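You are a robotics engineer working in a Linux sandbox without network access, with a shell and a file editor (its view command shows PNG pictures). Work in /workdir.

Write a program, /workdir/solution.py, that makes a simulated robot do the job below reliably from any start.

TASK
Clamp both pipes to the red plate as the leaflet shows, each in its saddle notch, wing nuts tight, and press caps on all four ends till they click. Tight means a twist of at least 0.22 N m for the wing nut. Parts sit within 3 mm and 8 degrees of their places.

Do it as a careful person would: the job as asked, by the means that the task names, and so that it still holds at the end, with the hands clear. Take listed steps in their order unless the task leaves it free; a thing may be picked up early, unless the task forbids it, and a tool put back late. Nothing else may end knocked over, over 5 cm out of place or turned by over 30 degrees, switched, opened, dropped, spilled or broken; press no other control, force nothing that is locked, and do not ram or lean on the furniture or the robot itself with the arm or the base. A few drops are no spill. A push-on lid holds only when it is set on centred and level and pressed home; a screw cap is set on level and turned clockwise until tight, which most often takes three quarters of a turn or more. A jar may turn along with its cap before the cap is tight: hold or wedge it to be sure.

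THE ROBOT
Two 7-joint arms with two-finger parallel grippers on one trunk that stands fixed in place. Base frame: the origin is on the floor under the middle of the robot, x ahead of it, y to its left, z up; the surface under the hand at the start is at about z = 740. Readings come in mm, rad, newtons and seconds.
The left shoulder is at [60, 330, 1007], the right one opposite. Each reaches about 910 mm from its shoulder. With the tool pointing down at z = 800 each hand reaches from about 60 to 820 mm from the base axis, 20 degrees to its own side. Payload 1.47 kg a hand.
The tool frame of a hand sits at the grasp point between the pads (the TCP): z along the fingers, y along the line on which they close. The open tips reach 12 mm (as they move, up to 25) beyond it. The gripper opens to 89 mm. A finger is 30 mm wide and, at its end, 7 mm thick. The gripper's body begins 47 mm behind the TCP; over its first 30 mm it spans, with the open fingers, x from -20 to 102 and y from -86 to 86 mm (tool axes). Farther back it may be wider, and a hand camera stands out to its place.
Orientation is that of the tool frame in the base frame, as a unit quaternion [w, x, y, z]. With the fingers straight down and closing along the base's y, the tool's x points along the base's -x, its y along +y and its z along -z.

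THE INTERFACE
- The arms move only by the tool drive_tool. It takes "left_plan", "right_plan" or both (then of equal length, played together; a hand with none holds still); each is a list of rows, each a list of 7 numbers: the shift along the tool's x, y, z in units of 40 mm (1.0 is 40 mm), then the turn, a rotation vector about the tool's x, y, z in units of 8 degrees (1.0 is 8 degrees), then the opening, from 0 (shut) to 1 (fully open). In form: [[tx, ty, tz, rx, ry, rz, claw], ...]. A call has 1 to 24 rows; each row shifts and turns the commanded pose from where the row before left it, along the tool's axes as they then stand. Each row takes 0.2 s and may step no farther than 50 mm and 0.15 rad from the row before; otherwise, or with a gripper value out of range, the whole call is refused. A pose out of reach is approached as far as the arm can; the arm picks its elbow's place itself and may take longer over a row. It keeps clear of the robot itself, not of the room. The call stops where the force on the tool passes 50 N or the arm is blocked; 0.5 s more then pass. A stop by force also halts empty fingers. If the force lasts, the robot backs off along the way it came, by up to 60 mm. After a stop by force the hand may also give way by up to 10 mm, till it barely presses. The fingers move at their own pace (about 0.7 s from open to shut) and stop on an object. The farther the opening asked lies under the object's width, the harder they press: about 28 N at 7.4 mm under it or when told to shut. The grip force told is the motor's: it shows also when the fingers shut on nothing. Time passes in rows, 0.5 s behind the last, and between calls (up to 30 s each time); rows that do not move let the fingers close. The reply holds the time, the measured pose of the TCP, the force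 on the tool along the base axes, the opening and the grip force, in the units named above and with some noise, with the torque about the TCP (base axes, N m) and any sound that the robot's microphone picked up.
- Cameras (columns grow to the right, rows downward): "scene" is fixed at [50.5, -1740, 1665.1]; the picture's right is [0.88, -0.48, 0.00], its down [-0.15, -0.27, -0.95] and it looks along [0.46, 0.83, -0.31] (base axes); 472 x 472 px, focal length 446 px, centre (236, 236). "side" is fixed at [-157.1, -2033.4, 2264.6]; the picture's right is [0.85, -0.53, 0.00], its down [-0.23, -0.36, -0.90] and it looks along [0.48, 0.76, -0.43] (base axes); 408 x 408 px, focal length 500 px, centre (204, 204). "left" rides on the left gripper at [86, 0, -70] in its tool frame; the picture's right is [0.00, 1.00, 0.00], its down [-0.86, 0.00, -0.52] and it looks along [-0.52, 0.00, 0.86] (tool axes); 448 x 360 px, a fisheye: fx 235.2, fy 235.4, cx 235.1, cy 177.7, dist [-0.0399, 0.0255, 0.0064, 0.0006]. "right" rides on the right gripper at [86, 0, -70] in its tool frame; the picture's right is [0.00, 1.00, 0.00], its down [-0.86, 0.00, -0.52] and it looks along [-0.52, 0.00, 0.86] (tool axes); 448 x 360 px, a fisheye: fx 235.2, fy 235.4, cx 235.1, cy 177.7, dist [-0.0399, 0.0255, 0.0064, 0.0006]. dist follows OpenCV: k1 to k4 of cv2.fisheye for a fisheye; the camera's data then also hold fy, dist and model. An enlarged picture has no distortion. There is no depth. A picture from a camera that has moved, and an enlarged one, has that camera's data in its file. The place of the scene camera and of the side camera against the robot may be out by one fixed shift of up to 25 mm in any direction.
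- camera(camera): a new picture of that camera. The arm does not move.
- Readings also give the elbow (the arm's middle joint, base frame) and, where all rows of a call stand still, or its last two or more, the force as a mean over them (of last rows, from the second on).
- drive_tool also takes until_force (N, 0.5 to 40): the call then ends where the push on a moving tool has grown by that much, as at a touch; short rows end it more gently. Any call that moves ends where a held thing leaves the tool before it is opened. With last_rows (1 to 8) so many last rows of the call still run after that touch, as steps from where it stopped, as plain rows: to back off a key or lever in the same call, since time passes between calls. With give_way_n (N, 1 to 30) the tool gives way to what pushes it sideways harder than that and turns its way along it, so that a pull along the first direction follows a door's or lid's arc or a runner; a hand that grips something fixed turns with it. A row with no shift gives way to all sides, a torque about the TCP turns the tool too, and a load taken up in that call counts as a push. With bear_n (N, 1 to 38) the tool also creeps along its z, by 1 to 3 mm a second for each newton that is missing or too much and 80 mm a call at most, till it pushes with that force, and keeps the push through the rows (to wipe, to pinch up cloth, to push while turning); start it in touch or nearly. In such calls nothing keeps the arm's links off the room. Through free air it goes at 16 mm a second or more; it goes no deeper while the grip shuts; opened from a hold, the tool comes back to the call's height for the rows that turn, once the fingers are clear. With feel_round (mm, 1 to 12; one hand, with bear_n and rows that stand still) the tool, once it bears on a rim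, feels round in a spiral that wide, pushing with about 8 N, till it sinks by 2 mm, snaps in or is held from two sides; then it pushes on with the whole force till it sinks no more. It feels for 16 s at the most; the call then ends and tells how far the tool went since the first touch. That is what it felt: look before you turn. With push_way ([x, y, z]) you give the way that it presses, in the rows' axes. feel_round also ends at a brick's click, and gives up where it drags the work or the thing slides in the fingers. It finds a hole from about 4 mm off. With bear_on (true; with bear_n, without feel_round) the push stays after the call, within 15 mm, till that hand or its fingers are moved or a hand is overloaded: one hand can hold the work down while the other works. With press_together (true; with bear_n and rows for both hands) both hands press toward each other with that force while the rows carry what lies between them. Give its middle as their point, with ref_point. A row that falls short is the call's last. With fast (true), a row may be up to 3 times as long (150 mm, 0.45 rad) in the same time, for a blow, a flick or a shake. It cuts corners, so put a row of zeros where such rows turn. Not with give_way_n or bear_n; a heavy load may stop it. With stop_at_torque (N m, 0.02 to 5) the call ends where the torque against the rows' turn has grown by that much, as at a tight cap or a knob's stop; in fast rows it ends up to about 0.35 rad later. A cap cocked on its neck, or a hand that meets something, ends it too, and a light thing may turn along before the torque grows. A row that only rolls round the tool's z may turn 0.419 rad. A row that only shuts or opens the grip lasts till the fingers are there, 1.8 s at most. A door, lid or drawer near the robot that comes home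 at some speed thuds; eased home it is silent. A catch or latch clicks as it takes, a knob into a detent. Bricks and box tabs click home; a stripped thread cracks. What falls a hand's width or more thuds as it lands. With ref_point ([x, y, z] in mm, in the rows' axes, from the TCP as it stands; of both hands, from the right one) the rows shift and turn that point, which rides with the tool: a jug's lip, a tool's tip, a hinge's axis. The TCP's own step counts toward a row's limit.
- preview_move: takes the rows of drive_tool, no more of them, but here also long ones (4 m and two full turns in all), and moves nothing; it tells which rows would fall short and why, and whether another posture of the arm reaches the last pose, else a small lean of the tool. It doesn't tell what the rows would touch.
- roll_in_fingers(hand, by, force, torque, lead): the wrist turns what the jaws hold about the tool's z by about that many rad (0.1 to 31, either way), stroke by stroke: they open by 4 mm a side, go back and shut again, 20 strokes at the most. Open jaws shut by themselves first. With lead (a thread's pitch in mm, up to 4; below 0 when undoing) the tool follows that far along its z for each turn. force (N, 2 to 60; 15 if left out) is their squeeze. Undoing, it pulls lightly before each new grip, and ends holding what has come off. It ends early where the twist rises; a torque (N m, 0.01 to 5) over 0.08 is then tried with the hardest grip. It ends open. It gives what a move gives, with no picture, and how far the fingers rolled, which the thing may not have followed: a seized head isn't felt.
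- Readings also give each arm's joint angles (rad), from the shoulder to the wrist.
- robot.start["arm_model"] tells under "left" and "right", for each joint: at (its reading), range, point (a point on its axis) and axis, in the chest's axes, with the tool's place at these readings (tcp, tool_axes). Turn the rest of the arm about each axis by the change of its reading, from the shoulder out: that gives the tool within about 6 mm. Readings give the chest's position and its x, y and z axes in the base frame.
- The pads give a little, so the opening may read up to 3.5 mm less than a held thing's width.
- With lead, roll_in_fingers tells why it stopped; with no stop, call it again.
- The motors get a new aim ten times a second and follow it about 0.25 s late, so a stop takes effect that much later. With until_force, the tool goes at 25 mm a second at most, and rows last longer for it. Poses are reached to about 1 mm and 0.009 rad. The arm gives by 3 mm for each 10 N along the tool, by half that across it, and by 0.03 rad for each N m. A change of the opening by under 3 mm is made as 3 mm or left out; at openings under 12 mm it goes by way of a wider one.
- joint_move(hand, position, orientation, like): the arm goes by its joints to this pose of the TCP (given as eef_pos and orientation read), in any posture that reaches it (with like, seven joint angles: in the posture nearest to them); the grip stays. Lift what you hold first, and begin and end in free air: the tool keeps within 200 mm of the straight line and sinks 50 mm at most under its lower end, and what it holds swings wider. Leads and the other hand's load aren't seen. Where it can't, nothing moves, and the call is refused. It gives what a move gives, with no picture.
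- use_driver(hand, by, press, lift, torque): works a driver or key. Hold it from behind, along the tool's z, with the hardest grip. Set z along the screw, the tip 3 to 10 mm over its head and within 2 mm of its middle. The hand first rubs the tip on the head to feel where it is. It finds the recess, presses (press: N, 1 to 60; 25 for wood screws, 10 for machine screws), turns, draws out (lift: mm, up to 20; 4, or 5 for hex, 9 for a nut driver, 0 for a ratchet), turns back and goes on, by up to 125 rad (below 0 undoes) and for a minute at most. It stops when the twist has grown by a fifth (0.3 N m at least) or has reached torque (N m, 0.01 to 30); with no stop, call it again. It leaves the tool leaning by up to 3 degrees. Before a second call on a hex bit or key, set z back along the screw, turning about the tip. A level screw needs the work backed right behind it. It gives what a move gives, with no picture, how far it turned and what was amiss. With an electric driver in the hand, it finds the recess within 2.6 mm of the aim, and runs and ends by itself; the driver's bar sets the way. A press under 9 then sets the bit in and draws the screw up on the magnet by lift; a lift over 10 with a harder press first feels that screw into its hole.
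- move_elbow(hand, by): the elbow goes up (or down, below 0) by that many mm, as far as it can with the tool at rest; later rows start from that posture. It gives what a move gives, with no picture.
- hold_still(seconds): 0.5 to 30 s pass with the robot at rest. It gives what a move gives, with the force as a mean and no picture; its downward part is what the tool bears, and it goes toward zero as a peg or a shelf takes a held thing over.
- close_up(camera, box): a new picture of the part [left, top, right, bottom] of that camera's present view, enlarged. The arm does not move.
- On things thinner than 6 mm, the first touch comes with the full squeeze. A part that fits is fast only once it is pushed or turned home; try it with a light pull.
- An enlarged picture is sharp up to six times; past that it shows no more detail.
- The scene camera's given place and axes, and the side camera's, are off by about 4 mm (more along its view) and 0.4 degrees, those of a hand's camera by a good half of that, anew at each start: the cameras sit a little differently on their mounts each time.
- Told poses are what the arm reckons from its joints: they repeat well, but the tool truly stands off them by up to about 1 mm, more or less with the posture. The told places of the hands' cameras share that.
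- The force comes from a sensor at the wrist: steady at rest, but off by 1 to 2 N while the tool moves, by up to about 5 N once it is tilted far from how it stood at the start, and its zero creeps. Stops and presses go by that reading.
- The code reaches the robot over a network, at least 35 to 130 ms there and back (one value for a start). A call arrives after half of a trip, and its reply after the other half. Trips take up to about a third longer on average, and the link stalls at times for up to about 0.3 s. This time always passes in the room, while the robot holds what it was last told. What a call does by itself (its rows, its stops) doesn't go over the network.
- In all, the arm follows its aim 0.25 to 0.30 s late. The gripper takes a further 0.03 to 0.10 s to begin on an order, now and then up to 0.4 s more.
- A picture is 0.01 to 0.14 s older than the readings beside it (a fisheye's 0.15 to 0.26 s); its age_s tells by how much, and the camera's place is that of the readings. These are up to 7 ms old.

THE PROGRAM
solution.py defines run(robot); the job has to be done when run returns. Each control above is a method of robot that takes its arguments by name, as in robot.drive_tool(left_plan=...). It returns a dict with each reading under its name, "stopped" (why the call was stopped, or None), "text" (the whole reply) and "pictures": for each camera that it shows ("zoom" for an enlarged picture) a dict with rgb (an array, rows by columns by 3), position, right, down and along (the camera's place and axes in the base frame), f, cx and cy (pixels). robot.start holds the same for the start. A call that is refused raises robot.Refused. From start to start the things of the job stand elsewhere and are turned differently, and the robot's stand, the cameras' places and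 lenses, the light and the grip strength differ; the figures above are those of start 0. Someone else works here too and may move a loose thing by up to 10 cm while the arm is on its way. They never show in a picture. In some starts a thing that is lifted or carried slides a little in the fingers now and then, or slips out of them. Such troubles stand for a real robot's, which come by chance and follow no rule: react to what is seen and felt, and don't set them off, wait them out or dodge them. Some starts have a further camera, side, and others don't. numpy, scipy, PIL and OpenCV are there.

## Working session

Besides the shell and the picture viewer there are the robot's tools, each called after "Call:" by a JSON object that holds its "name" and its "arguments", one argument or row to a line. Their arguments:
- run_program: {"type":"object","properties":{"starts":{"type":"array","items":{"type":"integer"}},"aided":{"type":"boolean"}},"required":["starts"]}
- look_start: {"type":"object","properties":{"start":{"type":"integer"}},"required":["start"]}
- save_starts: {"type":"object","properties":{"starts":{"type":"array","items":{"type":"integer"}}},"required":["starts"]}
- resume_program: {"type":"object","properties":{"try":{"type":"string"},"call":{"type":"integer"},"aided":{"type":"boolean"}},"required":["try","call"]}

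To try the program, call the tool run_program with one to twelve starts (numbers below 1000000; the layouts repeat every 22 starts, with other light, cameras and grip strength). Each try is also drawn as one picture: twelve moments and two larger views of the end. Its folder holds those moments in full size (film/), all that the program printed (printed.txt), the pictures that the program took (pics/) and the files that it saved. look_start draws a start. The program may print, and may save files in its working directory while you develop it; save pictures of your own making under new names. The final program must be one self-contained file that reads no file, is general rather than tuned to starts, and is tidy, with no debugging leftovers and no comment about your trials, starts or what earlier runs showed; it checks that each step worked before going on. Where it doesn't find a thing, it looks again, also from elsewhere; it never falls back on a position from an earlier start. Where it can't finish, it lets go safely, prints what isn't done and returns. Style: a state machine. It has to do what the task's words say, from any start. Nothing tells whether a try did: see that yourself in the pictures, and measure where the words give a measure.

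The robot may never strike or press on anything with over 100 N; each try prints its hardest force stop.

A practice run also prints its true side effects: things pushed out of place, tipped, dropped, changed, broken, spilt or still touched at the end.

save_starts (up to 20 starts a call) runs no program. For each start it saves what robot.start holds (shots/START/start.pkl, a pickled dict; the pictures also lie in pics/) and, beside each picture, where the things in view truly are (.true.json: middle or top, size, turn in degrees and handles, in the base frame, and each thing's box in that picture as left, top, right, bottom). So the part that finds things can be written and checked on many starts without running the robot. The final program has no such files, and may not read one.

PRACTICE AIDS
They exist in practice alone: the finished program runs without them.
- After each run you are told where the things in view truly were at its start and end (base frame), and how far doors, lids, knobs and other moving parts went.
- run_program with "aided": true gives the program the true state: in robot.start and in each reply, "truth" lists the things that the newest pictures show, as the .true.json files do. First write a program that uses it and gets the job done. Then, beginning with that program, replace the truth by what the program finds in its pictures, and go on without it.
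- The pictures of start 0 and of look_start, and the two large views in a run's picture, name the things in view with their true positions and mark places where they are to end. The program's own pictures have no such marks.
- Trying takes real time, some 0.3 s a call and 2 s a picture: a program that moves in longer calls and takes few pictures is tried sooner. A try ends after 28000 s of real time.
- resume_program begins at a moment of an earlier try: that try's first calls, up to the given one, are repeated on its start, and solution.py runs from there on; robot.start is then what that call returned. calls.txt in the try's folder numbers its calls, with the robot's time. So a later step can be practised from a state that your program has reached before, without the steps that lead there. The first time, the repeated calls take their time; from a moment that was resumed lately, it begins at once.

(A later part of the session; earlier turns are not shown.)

```bash
cd /workdir; cat src/g_job.py src/dev.py src/x5.py src/t.py src/off.py my/mk.sh my/ed.py my/tl.py
```

```text
# ---------------------------------------------------------------- the job

# The doubt in a part's shift and turn; for a held part, the third figure is along the line of sight.
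ON_A_LEVEL = (6, 6, 1, 1e-6, 1e-6, 0.15)
ON_ITS_STUD = (1, 1, 4, 1e-6, 1e-6, 0.3)
HELD_FAST = (2, 0.3, 0.05, 1e-6, 1e-6, 1e-6)
SLIPPED = (5, 0.5, 2, 0.01, 0.1, 0.01)

WOUND_UP = 125 * DEG
TIGHT = 0.45


class Job:
    """The state machine. Each state is a method that returns the name of the next one."""

    def __init__(self, robot):
        self.robot = robot
        self.bench = Bench(robot)
        self.steps = [Step(NUT, None)] + STEPS
        self.surveys = 0
        self.troubles = 0
        self.part = None    # the part that is being worked on
        self.move = None    # what is being done with it
        self.held = None    # its pose in the tool's frame, while it is in the fingers
        self.width = 0.0
        self.strokes = 0

    @property
    def arm(self):
        return self.move.holds[0].arm

    def run(self):
        state = 'set_up'
        while state != 'end':
            state = self.advance(state)

    def advance(self, state):
        try:
            return getattr(self, state)()
        except (Trouble, self.robot.Refused) as trouble:
            print(f'{state}: {trouble}')
            self.troubles += 1
            return 'recover' if self.troubles < 6 else 'end'

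    # ---- finding and taking a part

    def set_up(self):
        bench = self.bench
        for arm in bench.arms:
            arm.unwind()
        bench.acquaint(bench.left)
        bench.left.move(bench.left.home)
        bench.left.unwind()
        bench.acquaint(bench.right)
        bench.locate_leaflet(bench.right)
        return 'survey'

    def survey(self):
        self.bench.survey(self.surveys)
        self.surveys += 1
        return 'choose'

    def choose(self):
        if not self.steps:
            return 'end'
        bench, (kind, place) = self.bench, self.steps[0]
        target = at(bench.plate if place is None else bench.plate @ place)
        parts = sorted(bench.parts(kind), key=lambda part: (not part.view, norm(part.middle - target)))
        if place is None:
            parts = [nut for nut in parts if bench.in_the_way(nut)]
            if not parts:
                self.steps.pop(0)
                return 'choose'
        if not parts:
            raise Trouble(f'no {kind.name} was found')
        for self.part in parts:
            self.move = None
            for self.move in possible_moves(bench, self.part, place):
                if not self.part.view or self.part.view.arm is not self.arm:
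                    return 'inspect'
                if within_joint_limits(bench, self.part, self.move):
                    return 'take'
            if not self.part.view:
                return 'inspect'
        raise Trouble(f'no grip on the {kind.name} was found')

    def inspect(self):
        """Look at the part from close above, with the arm that is to take it."""
        bench, kind, middle = self.bench, self.part.kind, self.part.middle
        arm = self.arm if self.move else bench.left if middle[1] > 0 else bench.right
        bench.notice(bench.overlook(arm, middle + (kind.view_ahead, 0, 0), kind.view_height), close=True)
        part = min(bench.loose, key=lambda part: norm(part.middle - middle), default=None)
        if part is None or part.kind is not kind or norm(part.middle - middle) > 25:
            raise Trouble(f'the {kind.name} is not where it was')
        view = arm.zoom(corners(kind.marks, part.pose))
        fits = [fit(kind.marks, [view], pose, ON_A_LEVEL) for pose in kind.variants(part.pose)]
        part.pose, support = max(fits, key=lambda entry: entry[1])
        if len(fits) > 1: dev_note('variants', *[entry[1] for entry in fits])
        if kind is CAP and part.pose[0, 0] < 0:
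            part.pose = part.pose @ turn(z=np.pi)
        if support < 0.3:
            raise Trouble(f'the {kind.name} does not look like one from close by')
        part.view = view
        return 'choose'

    def take(self):
        bench, part, kind = self.bench, self.part, self.part.kind
        bench.call(self.arm)
        for hold in self.move.holds:
            arm, grip = hold.arm, grip_of(hold, part)
            bench.travel(arm, raised(grip.tool, 36), opening=grip.width + hold.slack)
            if arm is self.arm:
                self.look_again(arm)
            tool = arm.plate @ inv(self.arm.plate) @ grip_of(hold, part).tool
            arm.move(raised(tool, 24))
            if arm.feel((0, 0, -24), 7, 4) > 2:
                raise Trouble(f'the fingers met something beside the {kind.name}')
            arm.grip(max(0.0, grip.width - 12))
            if not arm.holds(grip.width, 8 if kind is NUT and not NUT.stands(part.pose) else 0):
                raise Trouble(f'the fingers closed to {arm.opening:.0f} mm and do not hold the {kind.name}')
        self.arm.partner = self.move.holds[1].arm if len(self.move.holds) > 1 else None
        self.held, self.width = inv(self.arm.aim) @ part.pose, self.arm.opening
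        bench.loose.remove(part)
        return self.move.state

    def look_again(self, arm):
        """With the fingers just over the part: it must still be there, and two views now fix its pose."""
        part, kind = self.part, self.part.kind
        view = arm.zoom(corners(kind.marks, part.pose))
        pose, support = fit(kind.marks, [view], part.pose, ON_A_LEVEL, (4, 2, 1))
        if support < 0.3 or gap(pose, part.pose)[0] > 4:
            raise Trouble(f'the {kind.name} has been moved')
        part.pose, _ = fit(kind.marks, [part.view, view], part.pose, (3, 3, 2, 1e-6, 1e-6, 0.1), (3, 1.5, 1))

    # ---- with a part in the fingers

    def bring(self, pose):
        """Carry the part to a pose in free air and see how it sits in the fingers there."""
        arm, kind = self.arm, self.part.kind
        arm.move(raised(arm.aim, 12), step=10)
        self.bench.travel(arm, pose @ inv(self.held), carry(self.held, kind.cloud[::10]))
        self.examine()

    def examine(self):
        arm, kind = self.arm, self.part.kind
        if not all(each.holds(self.width) for each in filter(None, (arm, arm.partner))):
            raise Trouble(f'the {kind.name} has slipped out of the fingers')
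        view = arm.zoom(corners(kind.marks, arm.aim @ self.held))
        if view.shows(corners(kind.marks, view.tool @ self.held), 0).mean() < 0.4:
            return
        x, _, z = corners(kind.marks, self.held).mean(axis=0) - at(arm.mount)
        pads = shift(z=18) @ turn(y=np.arctan2(x, z))
        marks = [shape.moved(inv(pads) @ self.held) for shape in kind.marks]
        for slack, reaches, enough in ((HELD_FAST, (2, 1, 1), 0.7), (SLIPPED, (7, 4, 2, 1, 1), 0.4)):
            moved, support = fit(marks, [view], view.tool @ pads, slack, reaches, view.tool @ pads)
            dev_note('held', kind.name, inv(view.tool) @ moved, pads, support)
            if support > enough:
                self.held = inv(view.tool) @ moved @ inv(pads) @ self.held
                return

    def put(self, *poses, step=10.0):
        self.arm.move(*(pose @ inv(self.held) for pose in poses), step=step)

    def let_go(self):
        """Open the fingers, draw them up, and return the pose in which the part was left."""
        arms, pose = list(filter(None, (self.arm, self.arm.partner))), self.arm.aim @ self.held
        self.held = self.arm.partner = None
        for arm in arms:
            arm.grip(self.width + 9)
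        for arm in arms:
            arm.move(raised(arm.aim, 45), step=15)
        return pose

    def set_down(self):
        bench, part, goal = self.bench, self.part, self.move.goal
        self.bring(raised(goal, 25))
        goal = self.arm.aim @ self.held
        level = part.kind.underside(self.move.goal)
        self.put(raised(goal, level + 4 - part.kind.underside(goal)))
        dev_note('left', self.arm.feel((0, 0, -6), 2.5, 1))
        pose = self.let_go()
        if part.kind is NUT and NUT.stands(pose):
            pose = shift(*at(pose)[:2], level) @ turn(z=heading(pose))
            bench.park(self.arm)
        bench.loose.append(Part(part.kind, pose))
        return 'choose'

    def slide(self):
        self.put(raised(self.move.goal, 1.5), step=6)
        self.put(self.move.goal)
        self.bench.loose.append(Part(self.part.kind, self.let_go()))
        return 'choose'

    def slip_on(self):
        """Lower a saddle or a cover over its stud."""
        arm, goal = self.arm, self.move.goal
        height = STUD_TOP - at(self.steps[0].place)[2]
        self.bring(raised(goal, height + 10))
        self.put(raised(goal, height + 2))
        left = arm.feel((0, 0, -9), 4, 1)
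        dev_note('enter', left, arm.reading('contact_force'))
        if left > 2:
            arm.press(10, feel_round=3)
        depth = at(arm.aim @ self.held)[2] - at(goal)[2]
        left = arm.feel((0, 0, -depth - 3), 9, 4)
        dev_note('seat', left - 3, arm.reading('contact_force'))
        if left > 6:
            raise Trouble(f'the {self.part.kind.name} sticks {left - 3:.0f} mm above its seat')
        self.let_go()
        return 'check'

    def lay_pipe(self):
        """Both hands carry the outer pipe level; one hand carries the inner pipe tipped and folds it down."""
        arm, pipe, hold, goal = self.arm, self.part, self.move.holds[0], self.move.goal
        if arm.partner:
            self.bring(raised(goal, 50))
            self.put(raised(goal, 12))
        else:
            angles = np.linspace(4 * DEG, PIPE_TILT, 9)
            self.put(*(raised(tipped(hold, pipe, pipe.pose, angle), 2) for angle in angles))
            self.bring(raised(tipped(hold, pipe, goal), 45))
            self.put(*(raised(tipped(hold, pipe, goal, angle), 1) for angle in angles[::-1]), raised(goal, 5))
        height = at(arm.aim @ self.held)[2] - at(goal)[2]
        left = arm.feel((0, 0, -height - 4), 7, 2)
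        ft(arm, f'    seat {left - 4:.1f}')
        self.let_go()
        return 'check'

    def start_nut(self):
        """Set the nut on its stud and turn it on as far as the wrist goes."""
        arm = self.arm
        goal = self.move.goal @ turn(z=WOUND_UP - arm.twist(self.move.goal @ inv(self.held)))
        self.bring(raised(goal, 12))
        self.put(raised(goal, 2))
        left = arm.feel((0, 0, -11), 3, 1)
        dev_note('nut touch', left)
        if left > 6:
            arm.press(8, feel_round=3)
        axis = shift(*at(arm.aim @ self.held))
        arm.follow([axis @ turn(z=-angle) @ inv(axis) @ arm.aim for angle in np.linspace(0, 2 * WOUND_UP, 36)], bear_n=4)
        arm.aim = arm.measured()
        self.part.pose, self.held, self.strokes = arm.aim @ self.held, None, 0
        return 'screw'

    def screw(self):
        """Half a turn: let go of the wings, swing back, grip them again and turn."""
        arm, nut = self.arm, self.part
        arm.grip(50)
        nut.pose, support = fit(NUT.marks, [arm.zoom(corners(NUT.marks, nut.pose))], nut.pose, ON_ITS_STUD)
        height = at(nut.pose)[2] - at(arm.plate)[2] - STACK_TOP
        self.strokes += 1
        if support < 0.4 or self.strokes > 30:
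            raise Trouble('the wing nut does not run down its stud')
        tool = min((grip.tool for grip in NUT.grips(nut.pose)), key=lambda tool: abs(arm.twist(tool) - np.pi / 2))
        arm.roll(arm.twist(arm.aim) - arm.twist(tool))
        arm.move(tool)
        arm.grip(0)
        bearing_down = {'bear_n': 4} if height > 7.9 else {}
        free = arm.roll(np.pi, step=0.41 if height > 2.2 else 0.14, stop_at_torque=0.3, **bearing_down)
        if self.strokes < 3: dev_note('height', height)
        nut.pose = arm.aim @ inv(tool) @ nut.pose
        if not free and height > 2.5:
            raise Trouble(f'the wing nut binds {height:.0f} mm above the cover plate')
        if not free: dev_note('strokes', self.strokes, height)
        return 'screw' if free else 'tighten'

    def tighten(self):
        arm, nut = self.arm, self.part
        self.held, self.width = inv(arm.aim) @ nut.pose, 25.0
        for _ in range(12):
            arm.roll(4 * DEG, step=0.04)
            dev_note(arm.reading('ft_torque')[2], arm.opening)
            if arm.reading('ft_torque')[2] > TIGHT or arm.opening > 7 and arm.reading('ft_torque')[2] > TIGHT / 1.5:
                self.move = self.move._replace(goal=self.let_go())
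                return 'check'
        raise Trouble('the wing nut does not get tight')

    def press_cap(self):
        arm, goal = self.arm, self.move.goal
        self.bring(goal @ shift(-21))
        hexagon = Shape('yellow', [carry(ALONG_X, rod(12.7, -7.5, 7.5, 6))], [carry(ALONG_X, rod(8, 7.5, 60))])
        guess = goal @ shift(18)
        seen, support = fit([hexagon], [arm.zoom(corners([hexagon], guess))], guess, (2, 2, 0.1, 1e-6, 1e-6, 1e-6), (3, 1.5, 1))
        dev_note('hexagon', seen, guess, support)
        goal = seen @ shift(-18)
        self.put(goal @ shift(-14, 0, -0.4))
        way = [float(v) for v in arm.aim[:3, :3].T @ goal[:3, 0]]
        def rep(label):
            txt = arm.reply['text']
            print('     ', label, at(inv(goal) @ arm.measured() @ self.held), rotvec(inv(goal) @ arm.measured() @ self.held) / DEG, arm.reading('contact_force'), arm.opening, round(arm.reply['t'], 1),
                  txt[txt.index('chest axes'):].split('\n')[1:], arm.reply['stopped'], [k for k in arm.reply if k[:4] not in ('left', 'righ', 'ches', 'stop', 'text', 't', 'pict')])
        rep('start')
        n = len(self.steps)
        for f, options in {4: [(f, {}) for f in (6, 12, 18, 25, 32, 38)], 3: [(38, {'feel_round': 2})], 2: [(10, {'feel_round': 2}), (25, {}), (38, {})], 1: [(38, {})]}[n]:
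            arm.follow([arm.aim] * 6, bear_n=f, push_way=way, **options)
            arm.aim = arm.measured()
            rep(f)
        TILES.append(np.ascontiguousarray(arm.zoom(corners(CAP.marks, arm.aim @ self.held)).rgb[:, :, ::-1]))
        self.let_go()
        return 'check'

    def check(self):
        bench, arm, kind, goal = self.bench, self.arm, self.part.kind, self.move.goal
        middle = corners(kind.marks, goal).mean(axis=0)
        bench.overlook(arm, middle + (kind.view_ahead, 0, 0), kind.view_height + 40)
        pose, support = fit(kind.marks, [arm.zoom(corners(kind.marks, goal))], goal, ON_A_LEVEL)
        distance, angle = gap(pose, goal)
        dev_note('check', kind.name, pose, goal, support)
        if support < 0.3 or distance > 2.5 or angle > 5 * DEG:
            raise Trouble(f'the {kind.name} is not in its place')
        bench.mounted.append(Part(kind, goal))
        self.steps.pop(0)
        self.troubles = 0
        return 'choose'

    def recover(self):
        if self.held is not None and self.arm.holds(self.width):
            return 'end'
        self.held = None
        for arm in self.bench.arms:
            arm.partner = None
        for arm in self.bench.arms:
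            if not arm.parked:
                arm.grip(min(FULL_OPENING, arm.opening + 9))
                arm.follow(arm.path([at_height(arm.aim, max(at(arm.aim)[2], self.bench.table + 180))], 30))
                arm.aim = arm.measured()
                arm.unwind()
        return 'survey'


def run(robot):
    Job(robot).run()


# ================================================================ DEV ONLY
import pickle, time
np.set_printoptions(precision=2, suppress=True, linewidth=170)
TILES = []
_align = align
def tile(view, items, label=''):
    im = np.ascontiguousarray(view.rgb[:, :, ::-1])
    for shape, seen in items:
        p, n = silhouette(view, shape, seen)
        ok = view.shows(carry(view.pose @ seen, p), 0.7) if shape.colour != 'dark' else np.ones(len(p), bool)
        for q, o in zip(view.pixels(carry(seen, p)), ok):
            cv2.circle(im, tuple(np.round(q * 4).astype(int)), 3, (255, 0, 255) if o else (255, 128, 0), -1, cv2.LINE_AA, 2)
    cv2.putText(im, f'{len(TILES)} {label}', (3, 15), 0, 0.5, (0, 255, 255), 1)
    TILES.append(im)
QUIET = [False]
def align(sightings, placing, slack, reaches, within=0.6):
    x, s = _align(sightings, placing, slack, reaches, within)
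    if QUIET[0] or not len(reaches): return x, s
    by = {}
    for (v, sh), seen in zip(sightings, placing(x)):
        by.setdefault(id(v), (v, []))[1].append((sh, seen))
    for v, items in by.values():
        tile(v, items, f'{s:.2f}')
    return x, s
def flush(cols=5, per=20, s=0.8):
    for k in range(0, len(TILES), per):
        ims = [cv2.resize(i, None, fx=s, fy=s, interpolation=cv2.INTER_AREA) for i in TILES[k:k + per]]
        w = int(449 * s) + 1
        M = np.zeros((((len(ims) + cols - 1) // cols) * w, cols * w, 3), np.uint8)
        for j, i in enumerate(ims):
            r, c = divmod(j, cols); i = i[:w, :w]; M[r * w:r * w + i.shape[0], c * w:c * w + i.shape[1]] = i
        cv2.imwrite(f'tiles{k // per:02d}.png', M)
class Counter:
    def __init__(s, robot): s.robot = robot; s.n = 0; s.start = robot.start; s.Refused = robot.Refused
    def __getattr__(s, k):
        f = getattr(s.robot, k)
        def g(**kw):
            s.n += 1; r = f(**kw); s.last = r; return r
        return g
def snap(robot, cam, point, half, label=''):
    c = robot.start['pictures'][cam]; d = np.asarray(point) - c['position']
    u = c['cx'] + c['f'] * (d @ c['right']) / (d @ c['along']); v = c['cy'] + c['f'] * (d @ c['down']) / (d @ c['along'])
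    a = max(25, half * c['f'] / norm(d))
    im = robot.close_up(camera=cam, box=[int(max(0, u - a)), int(max(0, v - a)), int(u + a), int(v + a)])['pictures']['zoom']['rgb'][:, :, ::-1].copy()
    cv2.putText(im, f'{len(TILES)} {label}', (3, 15), 0, 0.5, (0, 255, 255), 1); TILES.append(im)
def ft(arm, label=''):
    arm.rest(0.6); r = arm.reply
    print(label, 'F', np.array(r.get(arm.name + '_mean force', r[arm.name + '_contact_force'])), 'T', np.array(r[arm.name + '_ft_torque']).round(3).tolist(), 'w', arm.opening, 'g', r[arm.name + '_grasp_force'], 'p', at(arm.measured()))
def show(T): return f'{at(T)} rv {rotvec(T) / DEG}'

import io
def _classes(): return {k: v for k, v in globals().items() if isinstance(v, (type, Kind)) and getattr(v, '__module__', None) == Trouble.__module__}
def dump(obj, path, robot):
    names = {id(v): k for k, v in _classes().items()}; names[id(robot)] = 'robot'
    memo = {}; table = []
    def enc(o):
        if id(o) in names: return ('@g', names[id(o)])
        if isinstance(o, tuple) and hasattr(o, '_fields'): return ('@n', type(o).__name__, [enc(v) for v in o])
        if isinstance(o, (list, tuple, set)): return ('@l', type(o).__name__, [enc(v) for v in o])
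        if isinstance(o, dict): return ('@d', [(enc(k), enc(v)) for k, v in o.items() if k != 'pictures'])
        if id(type(o)) in names:
            if id(o) not in memo:
                memo[id(o)] = len(table); table.append(None)
                table[memo[id(o)]] = (type(o).__name__, {k: enc({} if k == 'layers' else v) for k, v in o.__dict__.items()})
            return ('@o', memo[id(o)])
        return ('@v', o)
    root = enc(obj); pickle.dump((root, table), open(path, 'wb'))
def restore(path, robot):
    root, table = pickle.load(open(path, 'rb')); G = globals(); objs = [object.__new__(G[n]) for n, _ in table]
    def dec(e):
        if e[0] == '@g': return robot if e[1] == 'robot' else G[e[1]]
        if e[0] == '@n': return G[e[1]](*[dec(v) for v in e[2]])
        if e[0] == '@l': return {'list': list, 'tuple': tuple, 'set': set}[e[1]](dec(v) for v in e[2])
        if e[0] == '@d': return {dec(k): dec(v) for k, v in e[1]}
        if e[0] == '@o': return objs[e[1]]
        return e[1]
    for o, (_, d) in zip(objs, table): o.__dict__.update({k: dec(v) for k, v in d.items()})
    return dec(root)
COL = {'lower saddle': (255, 0, 0), 'upper saddle': (255, 255, 0), 'inner pipe': (255, 0, 255), 'outer pipe': (255, 0, 255), 'cover plate': (0, 0, 255), 'wing nut': (0, 255, 0), 'cap': (255, 255, 255)}
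def drawn(bench, v):
    im = np.ascontiguousarray(v.rgb[:, :, ::-1])
    for part in bench.loose:
        for sh in part.kind.shapes:
            p, n = silhouette(v, sh, inv(v.pose) @ part.pose)
            for q in v.project(carry(part.pose, p)): cv2.circle(im, tuple(np.round(q).astype(int)), 1, COL[part.kind.name], -1)
    for q in v.project(bench.leaflet[::7]): cv2.circle(im, tuple(np.round(q).astype(int)), 0, (0, 128, 255), -1)
    return im

import traceback
def guarded(body):
    def run(robot):
        robot = Counter(robot)
        try: body(robot)
        except Exception as e:
            tb = traceback.extract_tb(e.__traceback__); print('EXC', type(e).__name__, str(e)[:200], [f'{f.name}:{f.lineno}' for f in tb[-4:]])
        finally: flush(**FLUSH)
    return run
FLUSH = {}

def dev_note(*items):
    out = []; mats = [i for i in items if isinstance(i, np.ndarray) and i.shape == (4, 4)]
    for i in items:
        if isinstance(i, np.ndarray) and i.shape == (4, 4):
            if i is mats[0]: out.append(f'd {at(i) - at(mats[1])} r {rotvec(i @ inv(mats[1])) / DEG}' if len(mats) > 1 else show(i))
        elif isinstance(i, float): out.append(f'{i:.2f}')
        else: out.append(str(i))
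    print('   ', ' '.join(out))
def drive(robot, job=None, state='set_up', stop=lambda job, state: False):
    job = job or Job(robot); k = 0
    while state != 'end' and not stop(job, state):
        if state in ('choose',) or state not in ('set_up', 'survey', 'inspect', 'take', 'recover'):
            dump((job, state), f'job{robot.n + BASE[0]:04d}.pkl', robot)
        if state not in ('choose', 'inspect', 'check', 'screw'):
            extra = ''
            if state == 'take': extra = f"{job.part.kind.name} {at(job.part.pose).round()} {[(h.arm.name[0], h.index, h.slack, round(float(h.cost), 1)) for h in job.move.holds]} > {job.move.state} {at(job.move.goal).round()}"
            print(f'[{robot.n + BASE[0]} t{len(TILES)}] {state} {extra}')
        state = job.advance(state)
    dump((job, state), f'job{robot.n + BASE[0]:04d}.pkl', robot)
    print('STOP', robot.n + BASE[0], state, 'steps left', len(job.steps))
    return job
BASE = [0]
def resumed(robot, run, call):
    BASE[0] = call
    job, state = restore(f'/workdir/runs/{run}/job{call:04d}.pkl', robot)
    for arm in job.bench.arms:
        arm.reply = robot.start
        if gap(arm.aim, arm.measured())[0] > 1: print('resumed off by', arm.name, gap(arm.aim, arm.measured())[0]); arm.aim = arm.measured()
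    return job, state
@guarded
def run(robot):
    drive(robot, stop=lambda job, state: job.troubles >= 3)
exec(open('off.py').read())
for s in [int(a) for a in sys.argv[1:]]:
    b,views=restore(f'/workdir/runs/014_start{s}/bench.pkl',None)
    b.loose=[];t=time.time()
    for v in views[1:]: b.notice(v)
    out=[f'{s} {[len(b.parts(k)) for k in KINDS]} {time.time()-t:.0f}s']
    for step in [Step(NUT,None)]*2+STEPS:
        for it in range(3):
            t=time.time()
            cands=[p for p in b.parts(step.kind) if step.place is not None or b.in_the_way(p)]
            if not cands: break
            part=min(cands or b.parts(step.kind),key=lambda p:norm(p.middle-(at(b.plate@step.place) if step.place is not None else at(b.plate))))
            if step.kind is CAP and part.pose[0,0]<0: part.pose=part.pose@turn(z=np.pi)
            m=next(possible_moves(b,part,step.place),None)
            if m is None: out.append(f'{step.kind.name[:3]}:NONE');b.loose.remove(part);break
            out.append(f"{step.kind.name[:3]}:{''.join(h.arm.name[0].upper()+str(h.index)+'c%.0f'%h.cost for h in m.holds)}"+('' if m.state not in('set_down','slide') else f'>{m.state[:2]}{at(m.goal)[:2].round().astype(int).tolist()}')+(f'({time.time()-t:.0f}s)' if time.time()-t>3 else ''))
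            if m.state in('set_down','slide'):
                part.pose=m.goal
                if step.kind is NUT and m.goal[2,2]>.8: part.pose=shift(*at(m.goal)[:2],corners(NUT.shapes,m.goal)[:,2].min())
                if step.place is None: break
            else:
                b.loose.remove(part);b.mounted.append(Part(step.kind,m.goal));break
    print(' '.join(out))
import glob,json,sys,os
sys.path.insert(0,'/workdir/my')
from mont import mont
for f in sorted(glob.glob('/workdir/src/[a-z]_*.py'))+['/workdir/src/dev.py']: exec(compile(open(f).read(),f,'exec'))
def load(path):
    c=json.load(open(path[:-4]+'.json'));c={k:(np.array(v) if isinstance(v,list) else v) for k,v in c.items()}
    c['rgb']=cv2.imread(path)[:,:,::-1].copy();return c
class Fake:
    opening=88.9;mount=MOUNT;grey=np.full(3,110,np.float32);plate=None
    def __init__(s,**k): s.__dict__.update(k)
    @property
    def table(s): return at(s.plate)[2]-PLATE_HEIGHT
#!/bin/bash
# usage: mk.sh [experiment.py]  (no argument: the final program)
cd /workdir/src
if [ -z "$1" ]; then cat [a-z]_*.py > ../solution.py; else cat [a-z]_*.py dev.py "$1" > ../solution.py; fi
python3 -c "import ast;ast.parse(open('/workdir/solution.py').read())"
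def sub(p,*pairs):
    p='/workdir/src/'+p; s=open(p).read()
    for a,b in zip(pairs[::2],pairs[1::2]):
        assert s.count(a)==1,(p,a,s.count(a))
        s=s.replace(a,b)
    open(p,'w').write(s)
def between(p,a,b,new):
    p='/workdir/src/'+p; s=open(p).read()
    assert s.count(a)==1,(p,a,s.count(a))
    i=s.index(a); j=len(s) if b is None else s.index(b,i+1)
    open(p,'w').write(s[:i]+new+s[j:])
import sys,cv2,numpy as np
# usage: tl.py run:tile,tile ... -> my/a.png
ims=[]
for a in sys.argv[1:]:
    run,ts=a.split(':')
    for t in ts.split(','):
        r=t.split('-')
        for t in range(int(r[0]),int(r[-1])+1):
            M=cv2.imread(f'/workdir/runs/{run}/tiles{t//20:02d}.png');w=360
            r_,c=divmod(t%20,5); ims.append(M[r_*w:(r_+1)*w,c*w:(c+1)*w])
cols=min(5,len(ims))
while len(ims)%cols: ims.append(np.zeros_like(ims[0]))
cv2.imwrite('/workdir/my/a.png',np.vstack([np.hstack(ims[i:i+cols]) for i in range(0,len(ims),cols)]))
```

```bash
cd /workdir; grep -h "held" runs/024_start*/printed.txt | awk '{k=$2" "$3; print}' | sed 's/^ *//' | sort | awk '{printf "%s | ", $0; if (NR%2==0) print ""}' | sed 's/held //g; s/  */ /g' | head -70
```

```text
10 [-1.15 -0.57 -1.19] [-5.05 2.5 -0.27] [-1.1 0.8 -0.5] 20.3 1040.6 ['heard: snap', 'stopped in row 5 (right hand): it sank and bears again, or is from two sides; the commanded pose is now the measured one'] stopped in row 5 (right hand): it sank and bears again, or is from two sides; the commanded pose is now the measured one ['the right tool went since the first touch', 'heard'] | 38 [ 2.03 -0.29 -3.23] [-3.77 8.73 -0.25] [-4.2 -0.9 -0.3] 20.3 873.3 ['heard: snap', 'stopped in row 5 (right hand): it sank and bears again, or is from two sides; the commanded pose is now the measured one'] stopped in row 5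 (right hand): it sank and bears again, or is from two sides; the commanded pose is now the measured one ['the right tool went since the first touch', 'heard'] | 
38 [ 3.62 -0.34 -1.81] [-1.71 10.56 -0.37] [-2.8 0.7 0. ] 20.3 998.8 ['heard: snap', 'stopped in row 5 (right hand): it sank and bears again, or is from two sides; the commanded pose is now the measured one'] stopped in row 5 (right hand): it sank and bears again, or is from two sides; the commanded pose is now the measured one ['the right tool went since the first touch', 'heard'] | 38 [ 4.2 0.42 -1.31] [-1.83 8.15 -0.16] [-2.4 -0.4 0.3] 20.3 971.5 ['stopped in row 5 (right hand): it sank and bears again, or is from two sides; the commanded pose is now the measured one'] stopped in row 5 (right hand): it sank and bears again, or is from two sides; the commanded pose is now the measured one ['the right tool went since the first touch'] | 
cap d [-0.09 0.02 -0.06] r [-0. -0. 0.] 0.81 | cap d [-0.22 0.01 -0.15] r [-0. -0. 0.] 0.86 | 
cap d [-0.46 0. 1.64] r [-0.01 2.44 0.01] 0.68 | cap d [-1.7 0.03 2.13] r [-0.01 1.66 -0.02] 0.72 | 
cap d [-1.75 -0.24 -1.5 ] r [ 0. -0. -0.] 0.10 | cap d [-1.76 0.01 2.24] r [ 0.01 0.46 -0.11] 0.74 | 
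cap d [-1.96 0.01 1.95] r [-0. 0.28 -0.02] 0.73 | cap d [-2. 0.02 2.28] r [-0. 2.42 -0.08] 0.66 | 
cap d [-2.17 0.16 -1.85] r [-0. 0. -0.] 0.16 | cap d [-2.32 -0.05 -5.78] r [0. 4.33 0.15] 0.50 | 
cap d [-2.47 0.06 -6.18] r [-0.01 2.74 0.05] 0.48 | cap d [-5.45 0.2 -2.8 ] r [-0.01 -0.8 0.06] 0.52 | 
cap d [0.02 0.05 0.03] r [ 0. -0. 0.] 0.67 | cap d [0.02 0.57 0.01] r [-0. -0. 0.] 0.18 | 
cap d [0.09 0.04 0.09] r [-0. 0. 0.] 0.57 | cap d [0.17 0.09 0.16] r [-0. -0. 0.] 0.75 | 
cap d [0.18 0.1 0.17] r [-0. -0. 0.] 0.69 | cap d [0.29 0.04 0.26] r [-0. -0. 0.] 0.62 | 
cap d [0.46 0.02 0.39] r [-0. -0. 0.] 0.68 | cap d [0.56 0.01 0.47] r [-0. -0. 0.] 0.72 | 
cover plate d [ 0.21 -0.03 0.18] r [-0. -0. 0.] 0.98 | cover plate d [ 0.4 -0.05 0.38] r [-0. -0. -0.] 0.98 | 
cover plate d [ 0.41 -0. 0.39] r [ 0. -0. -0.] 0.96 | cover plate d [ 0.42 -0.02 0.4 ] r [-0. -0. 0.] 0.97 | 
cover plate d [ 0.52 -0.08 0.5 ] r [ 0. -0. -0.] 0.96 | cover plate d [ 0.73 -0. 0.72] r [ 0. -0. -0.] 0.95 | 
cover plate d [ 1.24 -0.08 1.25] r [ 0. -0. -0.] 0.95 | cover plate d [-0.04 -0.04 -0.08] r [ 0. -0. -0.] 0.95 | 
cover plate d [-0.07 0. -0.1 ] r [ 0. -0. -0.] 0.99 | cover plate d [-0.07 0.06 -0.09] r [ 0. -0. 0.] 0.93 | 
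cover plate d [-0.18 -0.14 -0.21] r [ 0. -0. 0.] 0.98 | cover plate d [0.34 0.02 0.32] r [ 0. -0. -0.] 0.98 | 
cover plate d [0.54 0.04 0.53] r [ 0. -0. 0.] 0.98 | inner pipe d [ 0.2 -0.01 0.29] r [-0. 0. -0.] 0.59 | 
inner pipe d [ 0.43 -0.26 0.62] r [0. 0. 0.] 0.49 | inner pipe d [-0.04 -0.02 1.12] r [ 0.03 -1.16 0.03] 0.59 | 
inner pipe d [-0.04 -0.08 -0.02] r [-0.11 0.23 -0.22] 0.57 | inner pipe d [-0.07 0.02 -0.09] r [ 0. -0. -0.] 0.73 | 
inner pipe d [-0.08 0.15 -0.12] r [ 0. -0. -0.] 0.81 | inner pipe d [-0.31 -0.37 0.06] r [ 0.61 -1.13 -0.26] 0.62 | 
inner pipe d [-0.46 0.29 0.35] r [-0.22 0.19 -0.37] 0.76 | inner pipe d [-1.12 -0.17 0.5 ] r [ 0.77 -1.25 -0.39] 0.69 | 
inner pipe d [0.05 0.35 0.05] r [-0. -0. -0.] 0.62 | inner pipe d [0.09 0.63 0.11] r [-0. -0. -0.] 0.69 | 
inner pipe d [0.25 0.13 0.35] r [ 0. -0. -0.] 0.41 | lower saddle d [ 0.06 -0.07 0.09] r [-0. 0. 0.] 1.00 | 
lower saddle d [ 0.1 -0.06 0.12] r [ 0. 0. -0.] 1.00 | lower saddle d [ 0.16 -0.03 0.19] r [0. 0. 0.] 0.72 | 
lower saddle d [ 0.28 -0.02 0.31] r [ 0. 0. -0.] 0.74 | lower saddle d [ 0.33 -0.12 0.35] r [ 0. 0. -0.] 0.96 | 
lower saddle d [-0.01 -0.06 0.02] r [-0. 0. 0.] 1.00 | lower saddle d [-0.06 -0.06 -0.03] r [0. 0. 0.] 0.88 | 
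lower saddle d [-0.11 -0.09 -0.09] r [ 0. 0. -0.] 1.00 | lower saddle d [-0.12 -0.15 -0.09] r [ 0. 0. -0.] 0.96 | 
lower saddle d [-0.26 0.01 -0.21] r [ 0. 0. -0.] 1.00 | lower saddle d [-0.26 -0.02 -0.27] r [-0. 0. -0.] 1.00 | 
lower saddle d [-0.3 0.03 -0.27] r [ 0. 0. -0.] 0.99 | lower saddle d [-0.36 -0.02 -0.34] r [-0. -0. 0.] 1.00 | 
lower saddle d [0.01 0.09 0.02] r [ 0. 0. -0.] 0.99 | lower saddle d [0.04 0.04 0.07] r [ 0. 0. -0.] 0.99 | 
lower saddle d [0.14 0.04 0.16] r [ 0. 0. -0.] 1.00 | lower saddle d [0.42 0.04 0.44] r [-0. 0. 0.] 1.00 | 
lower saddle d [0.5 0.06 0.52] r [-0. 0. 0.] 0.99 | outer pipe d [ 0.29 -0.25 0.41] r [ 0. 0. -0.] 0.54 | 
outer pipe d [-0. 0. -0.] r [-0. -0. -0.] 0.00 | outer pipe d [-0. 0. -0.] r [-0. -0. -0.] 0.00 | 
outer pipe d [-0. -0. 0.] r [ 0. -0. -0.] 0.00 | outer pipe d [-0. -0. 0.] r [ 0. -0. -0.] 0.00 | 
outer pipe d [-0.41 0.15 -0.75] r [ 0.17 1.56 -0.13] 0.79 | outer pipe d [-0.44 0.85 -0.65] r [-0. -0. -0.] 0.77 | 
outer pipe d [-0.71 0.52 -0.95] r [-0. -0. -0.] 0.47 | outer pipe d [-0.86 -0.46 -3.52] r [ 0.01 3.9 -0.32] 0.63 | 
outer pipe d [0. 0. 0.] r [ 0. -0. -0.] 0.00 | outer pipe d [0. 0. 0.] r [ 0. -0. -0.] 0.00 | 
outer pipe d [0.31 0.29 0.62] r [-0. -0. -0.] 0.81 | upper saddle d [ 0.05 -0.05 0.05] r [ 0. 0. -0.] 1.00 | 
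upper saddle d [ 0.08 -0.01 0.12] r [ 0. 0. -0.] 1.00 | upper saddle d [ 0.32 -0.03 0.31] r [-0. 0. 0.] 1.00 | 
upper saddle d [-0.04 -0.05 -0.01] r [ 0. 0. -0.] 0.97 | upper saddle d [-0.08 0.04 -0.06] r [ 0. 0. -0.] 1.00 | 
upper saddle d [-0.13 0.1 -0.11] r [-0. 0. 0.] 1.00 | upper saddle d [-0.16 -0.04 -0.13] r [ 0. 0. -0.] 1.00 | 
upper saddle d [-0.19 0.02 -0.14] r [-0. 0. -0.] 1.00 | upper saddle d [-0.39 -0.04 -0.38] r [-0. 0. 0.] 1.00 | 
upper saddle d [-0.41 0.05 -0.41] r [-0. 0. 0.] 1.00 | upper saddle d [0.08 0.1 0.09] r [-0. 0. 0.] 1.00 | 
upper saddle d [0.19 0.14 0.21] r [ 0. 0. -0.] 1.00 | upper saddle d [0.44 0.1 0.47] r [ 0. 0. -0.] 0.99 | 
upper saddle d [0.47 0.11 0.49] r [-0. 0. 0.] 1.00 | wing nut d [ 0.03 -0.07 0.03] r [-0. 0. -0.] 0.99 | 
wing nut d [ 0.08 -0.01 0.09] r [ 0. 0. -0.] 0.99 | wing nut d [ 0.17 -0.02 0.19] r [-0. 0. 0.] 0.99 | 
wing nut d [ 0.21 -0.01 0.24] r [ 0. 0. -0.] 0.99 | wing nut d [ 0.23 -0.03 0.22] r [-0. 0. -0.] 0.99 | 
wing nut d [ 0.5 -0.05 0.53] r [ 0. 0. -0.] 1.00 | wing nut d [ 0.56 -0.03 0.63] r [-0. 0. 0.] 1.00 | 
wing nut d [ 0.78 -0.01 0.86] r [ 0. 0. -0.] 0.97 | wing nut d [ 1.53 -0.05 3.23] r [ 0.09 14.98 -0.02] 0.30 | 
wing nut d [ 1.72 -0.54 1.73] r [-0. -0. 0.] 0.53 | wing nut d [ 1.72 -0.88 2.25] r [-0.02 1.7 0.51] 0.72 | 
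wing nut d [ 5.54 -0.28 -0.72] r [ 0.2 -14.16 0.06] 0.50 | wing nut d [-0.09 0. -0.09] r [-0. -0. -0.] 1.00 | 
wing nut d [-0.09 -0. -0.08] r [ 0. 0. -0.] 0.99 | wing nut d [-0.12 -0. -0.11] r [ 0. 0. -0.] 0.99 | 
wing nut d [-0.23 0.12 -0.19] r [-0. 0. 0.] 0.68 | wing nut d [-0.34 -0.12 -0.3 ] r [ 0. -0. 0.] 1.00 | 
wing nut d [0.01 0. 0.01] r [ 0. -0. -0.] 1.00 | wing nut d [0.17 0.01 0.19] r [ 0. 0. -0.] 0.98 | 
wing nut d [0.25 0.03 0.27] r [ 0. 0. -0.] 0.99 | wing nut d [1.11 0.02 1.06] r [-0. -0. 0.] 0.93 | 
wing nut d [1.94 0.21 2.16] r [ 0. -0. -0.] 0.17 | lay_pipe: the right arm was stopped: stopped in row 13 (right hand): the thing left the tool; the commanded pose is now the measured one | 
press ['stopped in row 2 (left hand): it sank and bears again, or is from two sides; the commanded pose is now the measured one'] | press ['stopped in row 2 (right hand): it sank and bears again, or is from two sides; the commanded pose is now the measured one'] | 
set_down: the right arm was stopped: stopped in row 21 (right hand): the thing left the tool; the commanded pose is now the measured one | 
```

```bash
cd /workdir; cat runs/024_start1/printed.txt | cut -c1-220 | head -150
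```

```text
[0 t0] set_up 
[41 t14] survey 
    variants 0.87 0.59
[65 t16] take wing nut [450. -28. 749.] [('l', 6, 14, 1.5)] > set_down [397. -40. 745.]
[71 t19] set_down 
    held wing nut d [ 0.17 -0.02  0.19] r [-0.  0.  0.] 0.99
    left 0.00
[86 t21] take lower saddle [363. 311. 742.] [('l', 0, 14, 0.8)] > slip_on [509.  35. 770.]
[91 t24] slip_on 
    held lower saddle d [ 0.33 -0.12  0.35] r [ 0.  0. -0.] 0.96
    enter 0.00 [-0.4  0.4 -0.4]
    seat -3.00 [-0.9  1.5  5.9]
    check lower saddle d [ 0.8  -0.57 -0.36] r [-0.    0.    0.21] 1.00
[106 t27] take lower saddle [374. 482. 742.] [('l', 0, 14, 0.0)] > slip_on [ 509. -135.  770.]
[112 t30] slip_on 
    held lower saddle d [-0.3   0.03 -0.27] r [ 0.  0. -0.] 0.99
    enter 0.00 [-0.2  0.2  0. ]
    seat -3.00 [-0.5  0.6  3.5]
    check lower saddle d [ 0.12 -0.77 -0.48] r [-0.    0.    0.15] 0.86
[130 t33] take inner pipe [ 651. -320.  750.] [('r', 0, 14, 1.3)] > lay_pipe [440. -49. 782.]
[135 t36] lay_pipe 
    held inner pipe d [-0.07  0.02 -0.09] r [ 0. -0. -0.] 0.73
    seat 3.2 F [-2.1  -1.11 -0.88] T [0.08, -0.01, -0.21] w 16.0 g 28.0 p [476.4  16.7 803.4]
    check inner pipe d [-0.52  0.71  0.36] r [-0.   -0.   -0.39] 0.99
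[153 t39] take outer pipe [463. 284. 751.] [('l', 0, 14, 0.0), ('r', 9, 14, 6.1)] > lay_pipe [439. -50. 785.]
[164 t42] lay_pipe 
    held outer pipe d [-0.  0. -0.] r [-0. -0. -0.] 0.00
    held outer pipe d [-0.  0. -0.] r [-0. -0. -0.] 0.00
    seat -0.9 F [-2.    3.29  0.18] T [0.07, -0.26, -0.04] w 16.0 g 27.8 p [549.2  54.8 801.7]
    short 3.45
    check outer pipe d [-0.78  1.54 -0.63] r [-0.   -0.   -0.04] 0.71
[187 t46] take upper saddle [460.  99. 741.] [('l', 0, 14, 0.6)] > slip_on [509.  35. 785.]
[192 t49] slip_on 
    held upper saddle d [-0.16 -0.04 -0.13] r [ 0.  0. -0.] 1.00
    enter 0.00 [ 0.   0.  -0.6]
    seat -0.06 [0.  0.  0.1]
    check upper saddle d [-0.08  0.16 -0.33] r [ 0.   -0.    0.08] 0.83
[209 t52] take upper saddle [360. 218. 739.] [('r', 3, 14, 0.9)] > slip_on [ 511. -134.  783.]
[214 t55] slip_on 
    held upper saddle d [-0.41  0.05 -0.41] r [-0.  0.  0.] 1.00
    enter 7.08 [ 0.  -0.8  0.2]
    press ['stopped in row 2 (right hand): it sank and bears again, or is held from two sides; the commanded pose is now the measured one']
    seat 1.28 [ 0.1 -0.7  0.9]
    check upper saddle d [ 0.1   0.53 -0.  ] r [-0.   0.   0.1] 0.91
[231 t58] take cover plate [ 461. -276.  757.] [('r', 0, 14, 0.0)] > set_down [361.  38. 742.]
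[236 t61] set_down 
    held cover plate d [-0.04 -0.04 -0.08] r [ 0. -0. -0.] 0.95
    left 2.13
[249 t63] take cover plate [361.  37. 742.] [('l', 4, 14, 0.0)] > slip_on [509.  35. 799.]
[254 t66] slip_on 
    held cover plate d [ 0.41 -0.    0.39] r [ 0. -0. -0.] 0.96
    enter 0.00 [ 0.2 -0.5 -1.1]
    seat -3.00 [-1.4  0.9  6.2]
    check cover plate d [ 0.72 -0.11  1.49] r [-0.    0.   -0.57] 0.81
[274 t69] take cover plate [ 480. -320.  756.] [('r', 0, 14, 0.0)] > slip_on [ 511. -134.  796.]
[279 t72] slip_on 
    held cover plate d [-0.07  0.06 -0.09] r [ 0. -0.  0.] 0.93
    enter 0.00 [-0.2 -1.1 -0.6]
    seat 1.60 [-0.1 -1.   0.7]
    check cover plate d [1.13 0.3  1.98] r [0.   0.   0.14] 0.82
[296 t75] take wing nut [396. -40. 740.] [('l', 0, 14, 0.0)] > start_nut [509.  35. 817.]
[301 t78] start_nut 
    held wing nut d [0.01 0.   0.01] r [ 0. -0. -0.] 1.00
    nut touch 1.99
    height 6.73
    height 5.94
    strokes 11 0.35
[377 t90] tighten 
    0.24 4.00
    0.30 4.50
    0.39 4.50
    0.42 4.50
    0.40 4.50
    0.58 4.50
    check wing nut d [0.   0.44 0.53] r [ 0.   -0.    1.62] 0.69
    variants 0.91 0.79
[392 t93] take wing nut [ 334. -122.  750.] [('l', 6, 14, 0.0)] > set_down [397. -40. 745.]
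[397 t96] set_down 
    held wing nut d [ 0.78 -0.01  0.86] r [ 0.  0. -0.] 0.97
    left 1.28
[410 t98] take wing nut [396. -39. 738.] [('r', 1, 14, 0.0)] > start_nut [ 511. -134.  814.]
[415 t101] start_nut 
    held wing nut d [-0.09  0.   -0.09] r [-0. -0. -0.] 1.00
    nut touch 3.25
    height 6.79
    height 5.79
    short 4.01
    strokes 11 0.36
[492 t113] tighten 
    0.27 4.00
    0.26 4.50
    0.31 4.50
    0.38 4.50
    0.41 4.50
    0.52 4.50
    check wing nut d [-0.5   1.55 -0.37] r [ 0.   -0.    2.34] 0.93
[507 t115] take cap [ 499. -366.  758.] [('r', 1, 14, 1.9)] > press_cap [422.  56. 782.]
[512 t118] press_cap 
    held cap d [0.18 0.1  0.17] r [-0. -0.  0.] 0.69
    held cap d [-1.7   0.03  2.13] r [-0.01  1.66 -0.02] 0.72
    hexagon d [-0.75 -0.02  0.01] r [ 0. -0. -0.] 0.99
      start [-13.49  -0.9    0.07] [ 0.11  0.06 -0.01] [ 0.  -0.5 -0.3] 20.3 824.8 [] None []
      6 [-2.47 -0.59 -0.46] [0.11 0.28 0.1 ] [-2.7  0.4 -2. ] 20.3 826.4 [] None []
      12 [-2.14 -0.39 -0.82] [-0.23  0.74  0.33] [-11.9  -2.5   1.7] 20.3 827.9 [] None []
      18 [-1.62 -0.16 -1.37] [-0.46  1.2   0.45] [-18.3  -5.    5. ] 20.3 829.5 [] None []
      25 [ 2.25 -0.13 -2.51] [-0.69  1.54  0.57] [-21.2  -4.5   4.4] 20.3 831.0 ['heard: snap'] None ['heard']
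      32 [ 3.02 -0.46 -2.65] [-1.03  1.89  0.58] [-32.6  -8.1   8.4] 20.3 832.6 [] None []
      38 [ 3.09 -0.45 -2.68] [-1.26  2.24  0.58] [-38.6 -10.4  10.7] 20.3 834.1 [] None []
    short 21.59
    check cap d [-1.27  0.69 -0.2 ] r [-0.    0.   -0.11] 0.83
[536 t124] take cap [ 517. -407.  758.] [('r', 1, 14, 1.8)] > press_cap [422.  16. 782.]
[541 t127] press_cap 
    held cap d [0.29 0.04 0.26] r [-0. -0.  0.] 0.62
    held cap d [-1.76  0.01  2.24] r [ 0.01  0.46 -0.11] 0.74
    hexagon d [-0.38  0.46  0.01] r [-0. -0. -0.] 1.00
      start [-13.63  -0.13   0.61] [ 0.01  0.11 -0.26] [ 0.4 -0.3 -0.6] 20.3 862.0 [] None []
      38 [ 2.03 -0.29 -3.23] [-3.77  8.73 -0.25] [-4.2 -0.9 -0.3] 20.3 873.3 ['heard: snap', 'stopped in row 5 (right hand): it sank and bears again, or is held from two sides; the commanded pose is now the measured one'
    check cap d [-1.13  0.95 -0.1 ] r [ 0.    0.   -0.45] 0.86
[558 t133] take cap [ 534. -447.  758.] [('r', 1, 14, 2.1)] > press_cap [ 422. -114.  782.]
[563 t136] press_cap 
    held cap d [0.09 0.04 0.09] r [-0.  0.  0.] 0.57
    held cap d [-2.    0.02  2.28] r [-0.    2.42 -0.08] 0.66
    hexagon d [-1.58  0.68  0.05] r [-0. -0. -0.] 0.99
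      start [-13.15   0.2    0.05] [-0.23 -0.13  0.06] [-0.2 -0.5 -0.6] 20.3 897.7 [] None []
      10 [-1.58 -0.81 -1.29] [-1.37  2.05  0.31] [-4.9  2.4  3. ] 20.3 915.7 [] None ['the right tool went since the first touch']
      25 [ 2.18 -0.95 -3.48] [-2.74  3.2   0.23] [-21.    1.5   7.3] 20.3 917.2 [] None []
      38 [ 2.37 -1.01 -3.65] [-3.2   4.01  0.35] [-38.2   0.6  14.6] 20.3 918.8 [] None []
    short 18.33
    check cap d [-3.36  0.79 -0.36] r [-0.    0.    0.41] 0.83
check: the cap is not in its place
[580 t141] recover 
[583 t141] survey 
[609 t143] take cap [ 552. -487.  758.] [('r', 1, 14, 1.5)] > press_cap [ 422. -114.  782.]
[614 t146] press_cap 
    held cap d [-1.75 -0.24 -1.5 ] r [ 0. -0. -0.] 0.10
    held cap d [-2.47  0.06 -6.18] r [-0.01  2.74  0.05] 0.48
    hexagon d [-1.8   0.51  0.06] r [-0. -0. -0.] 0.84
    short 4.51
    short 3.96
press_cap: the right arm fell short by 4 mm
[623 t149] recover 
STOP 623 end steps left 2
```

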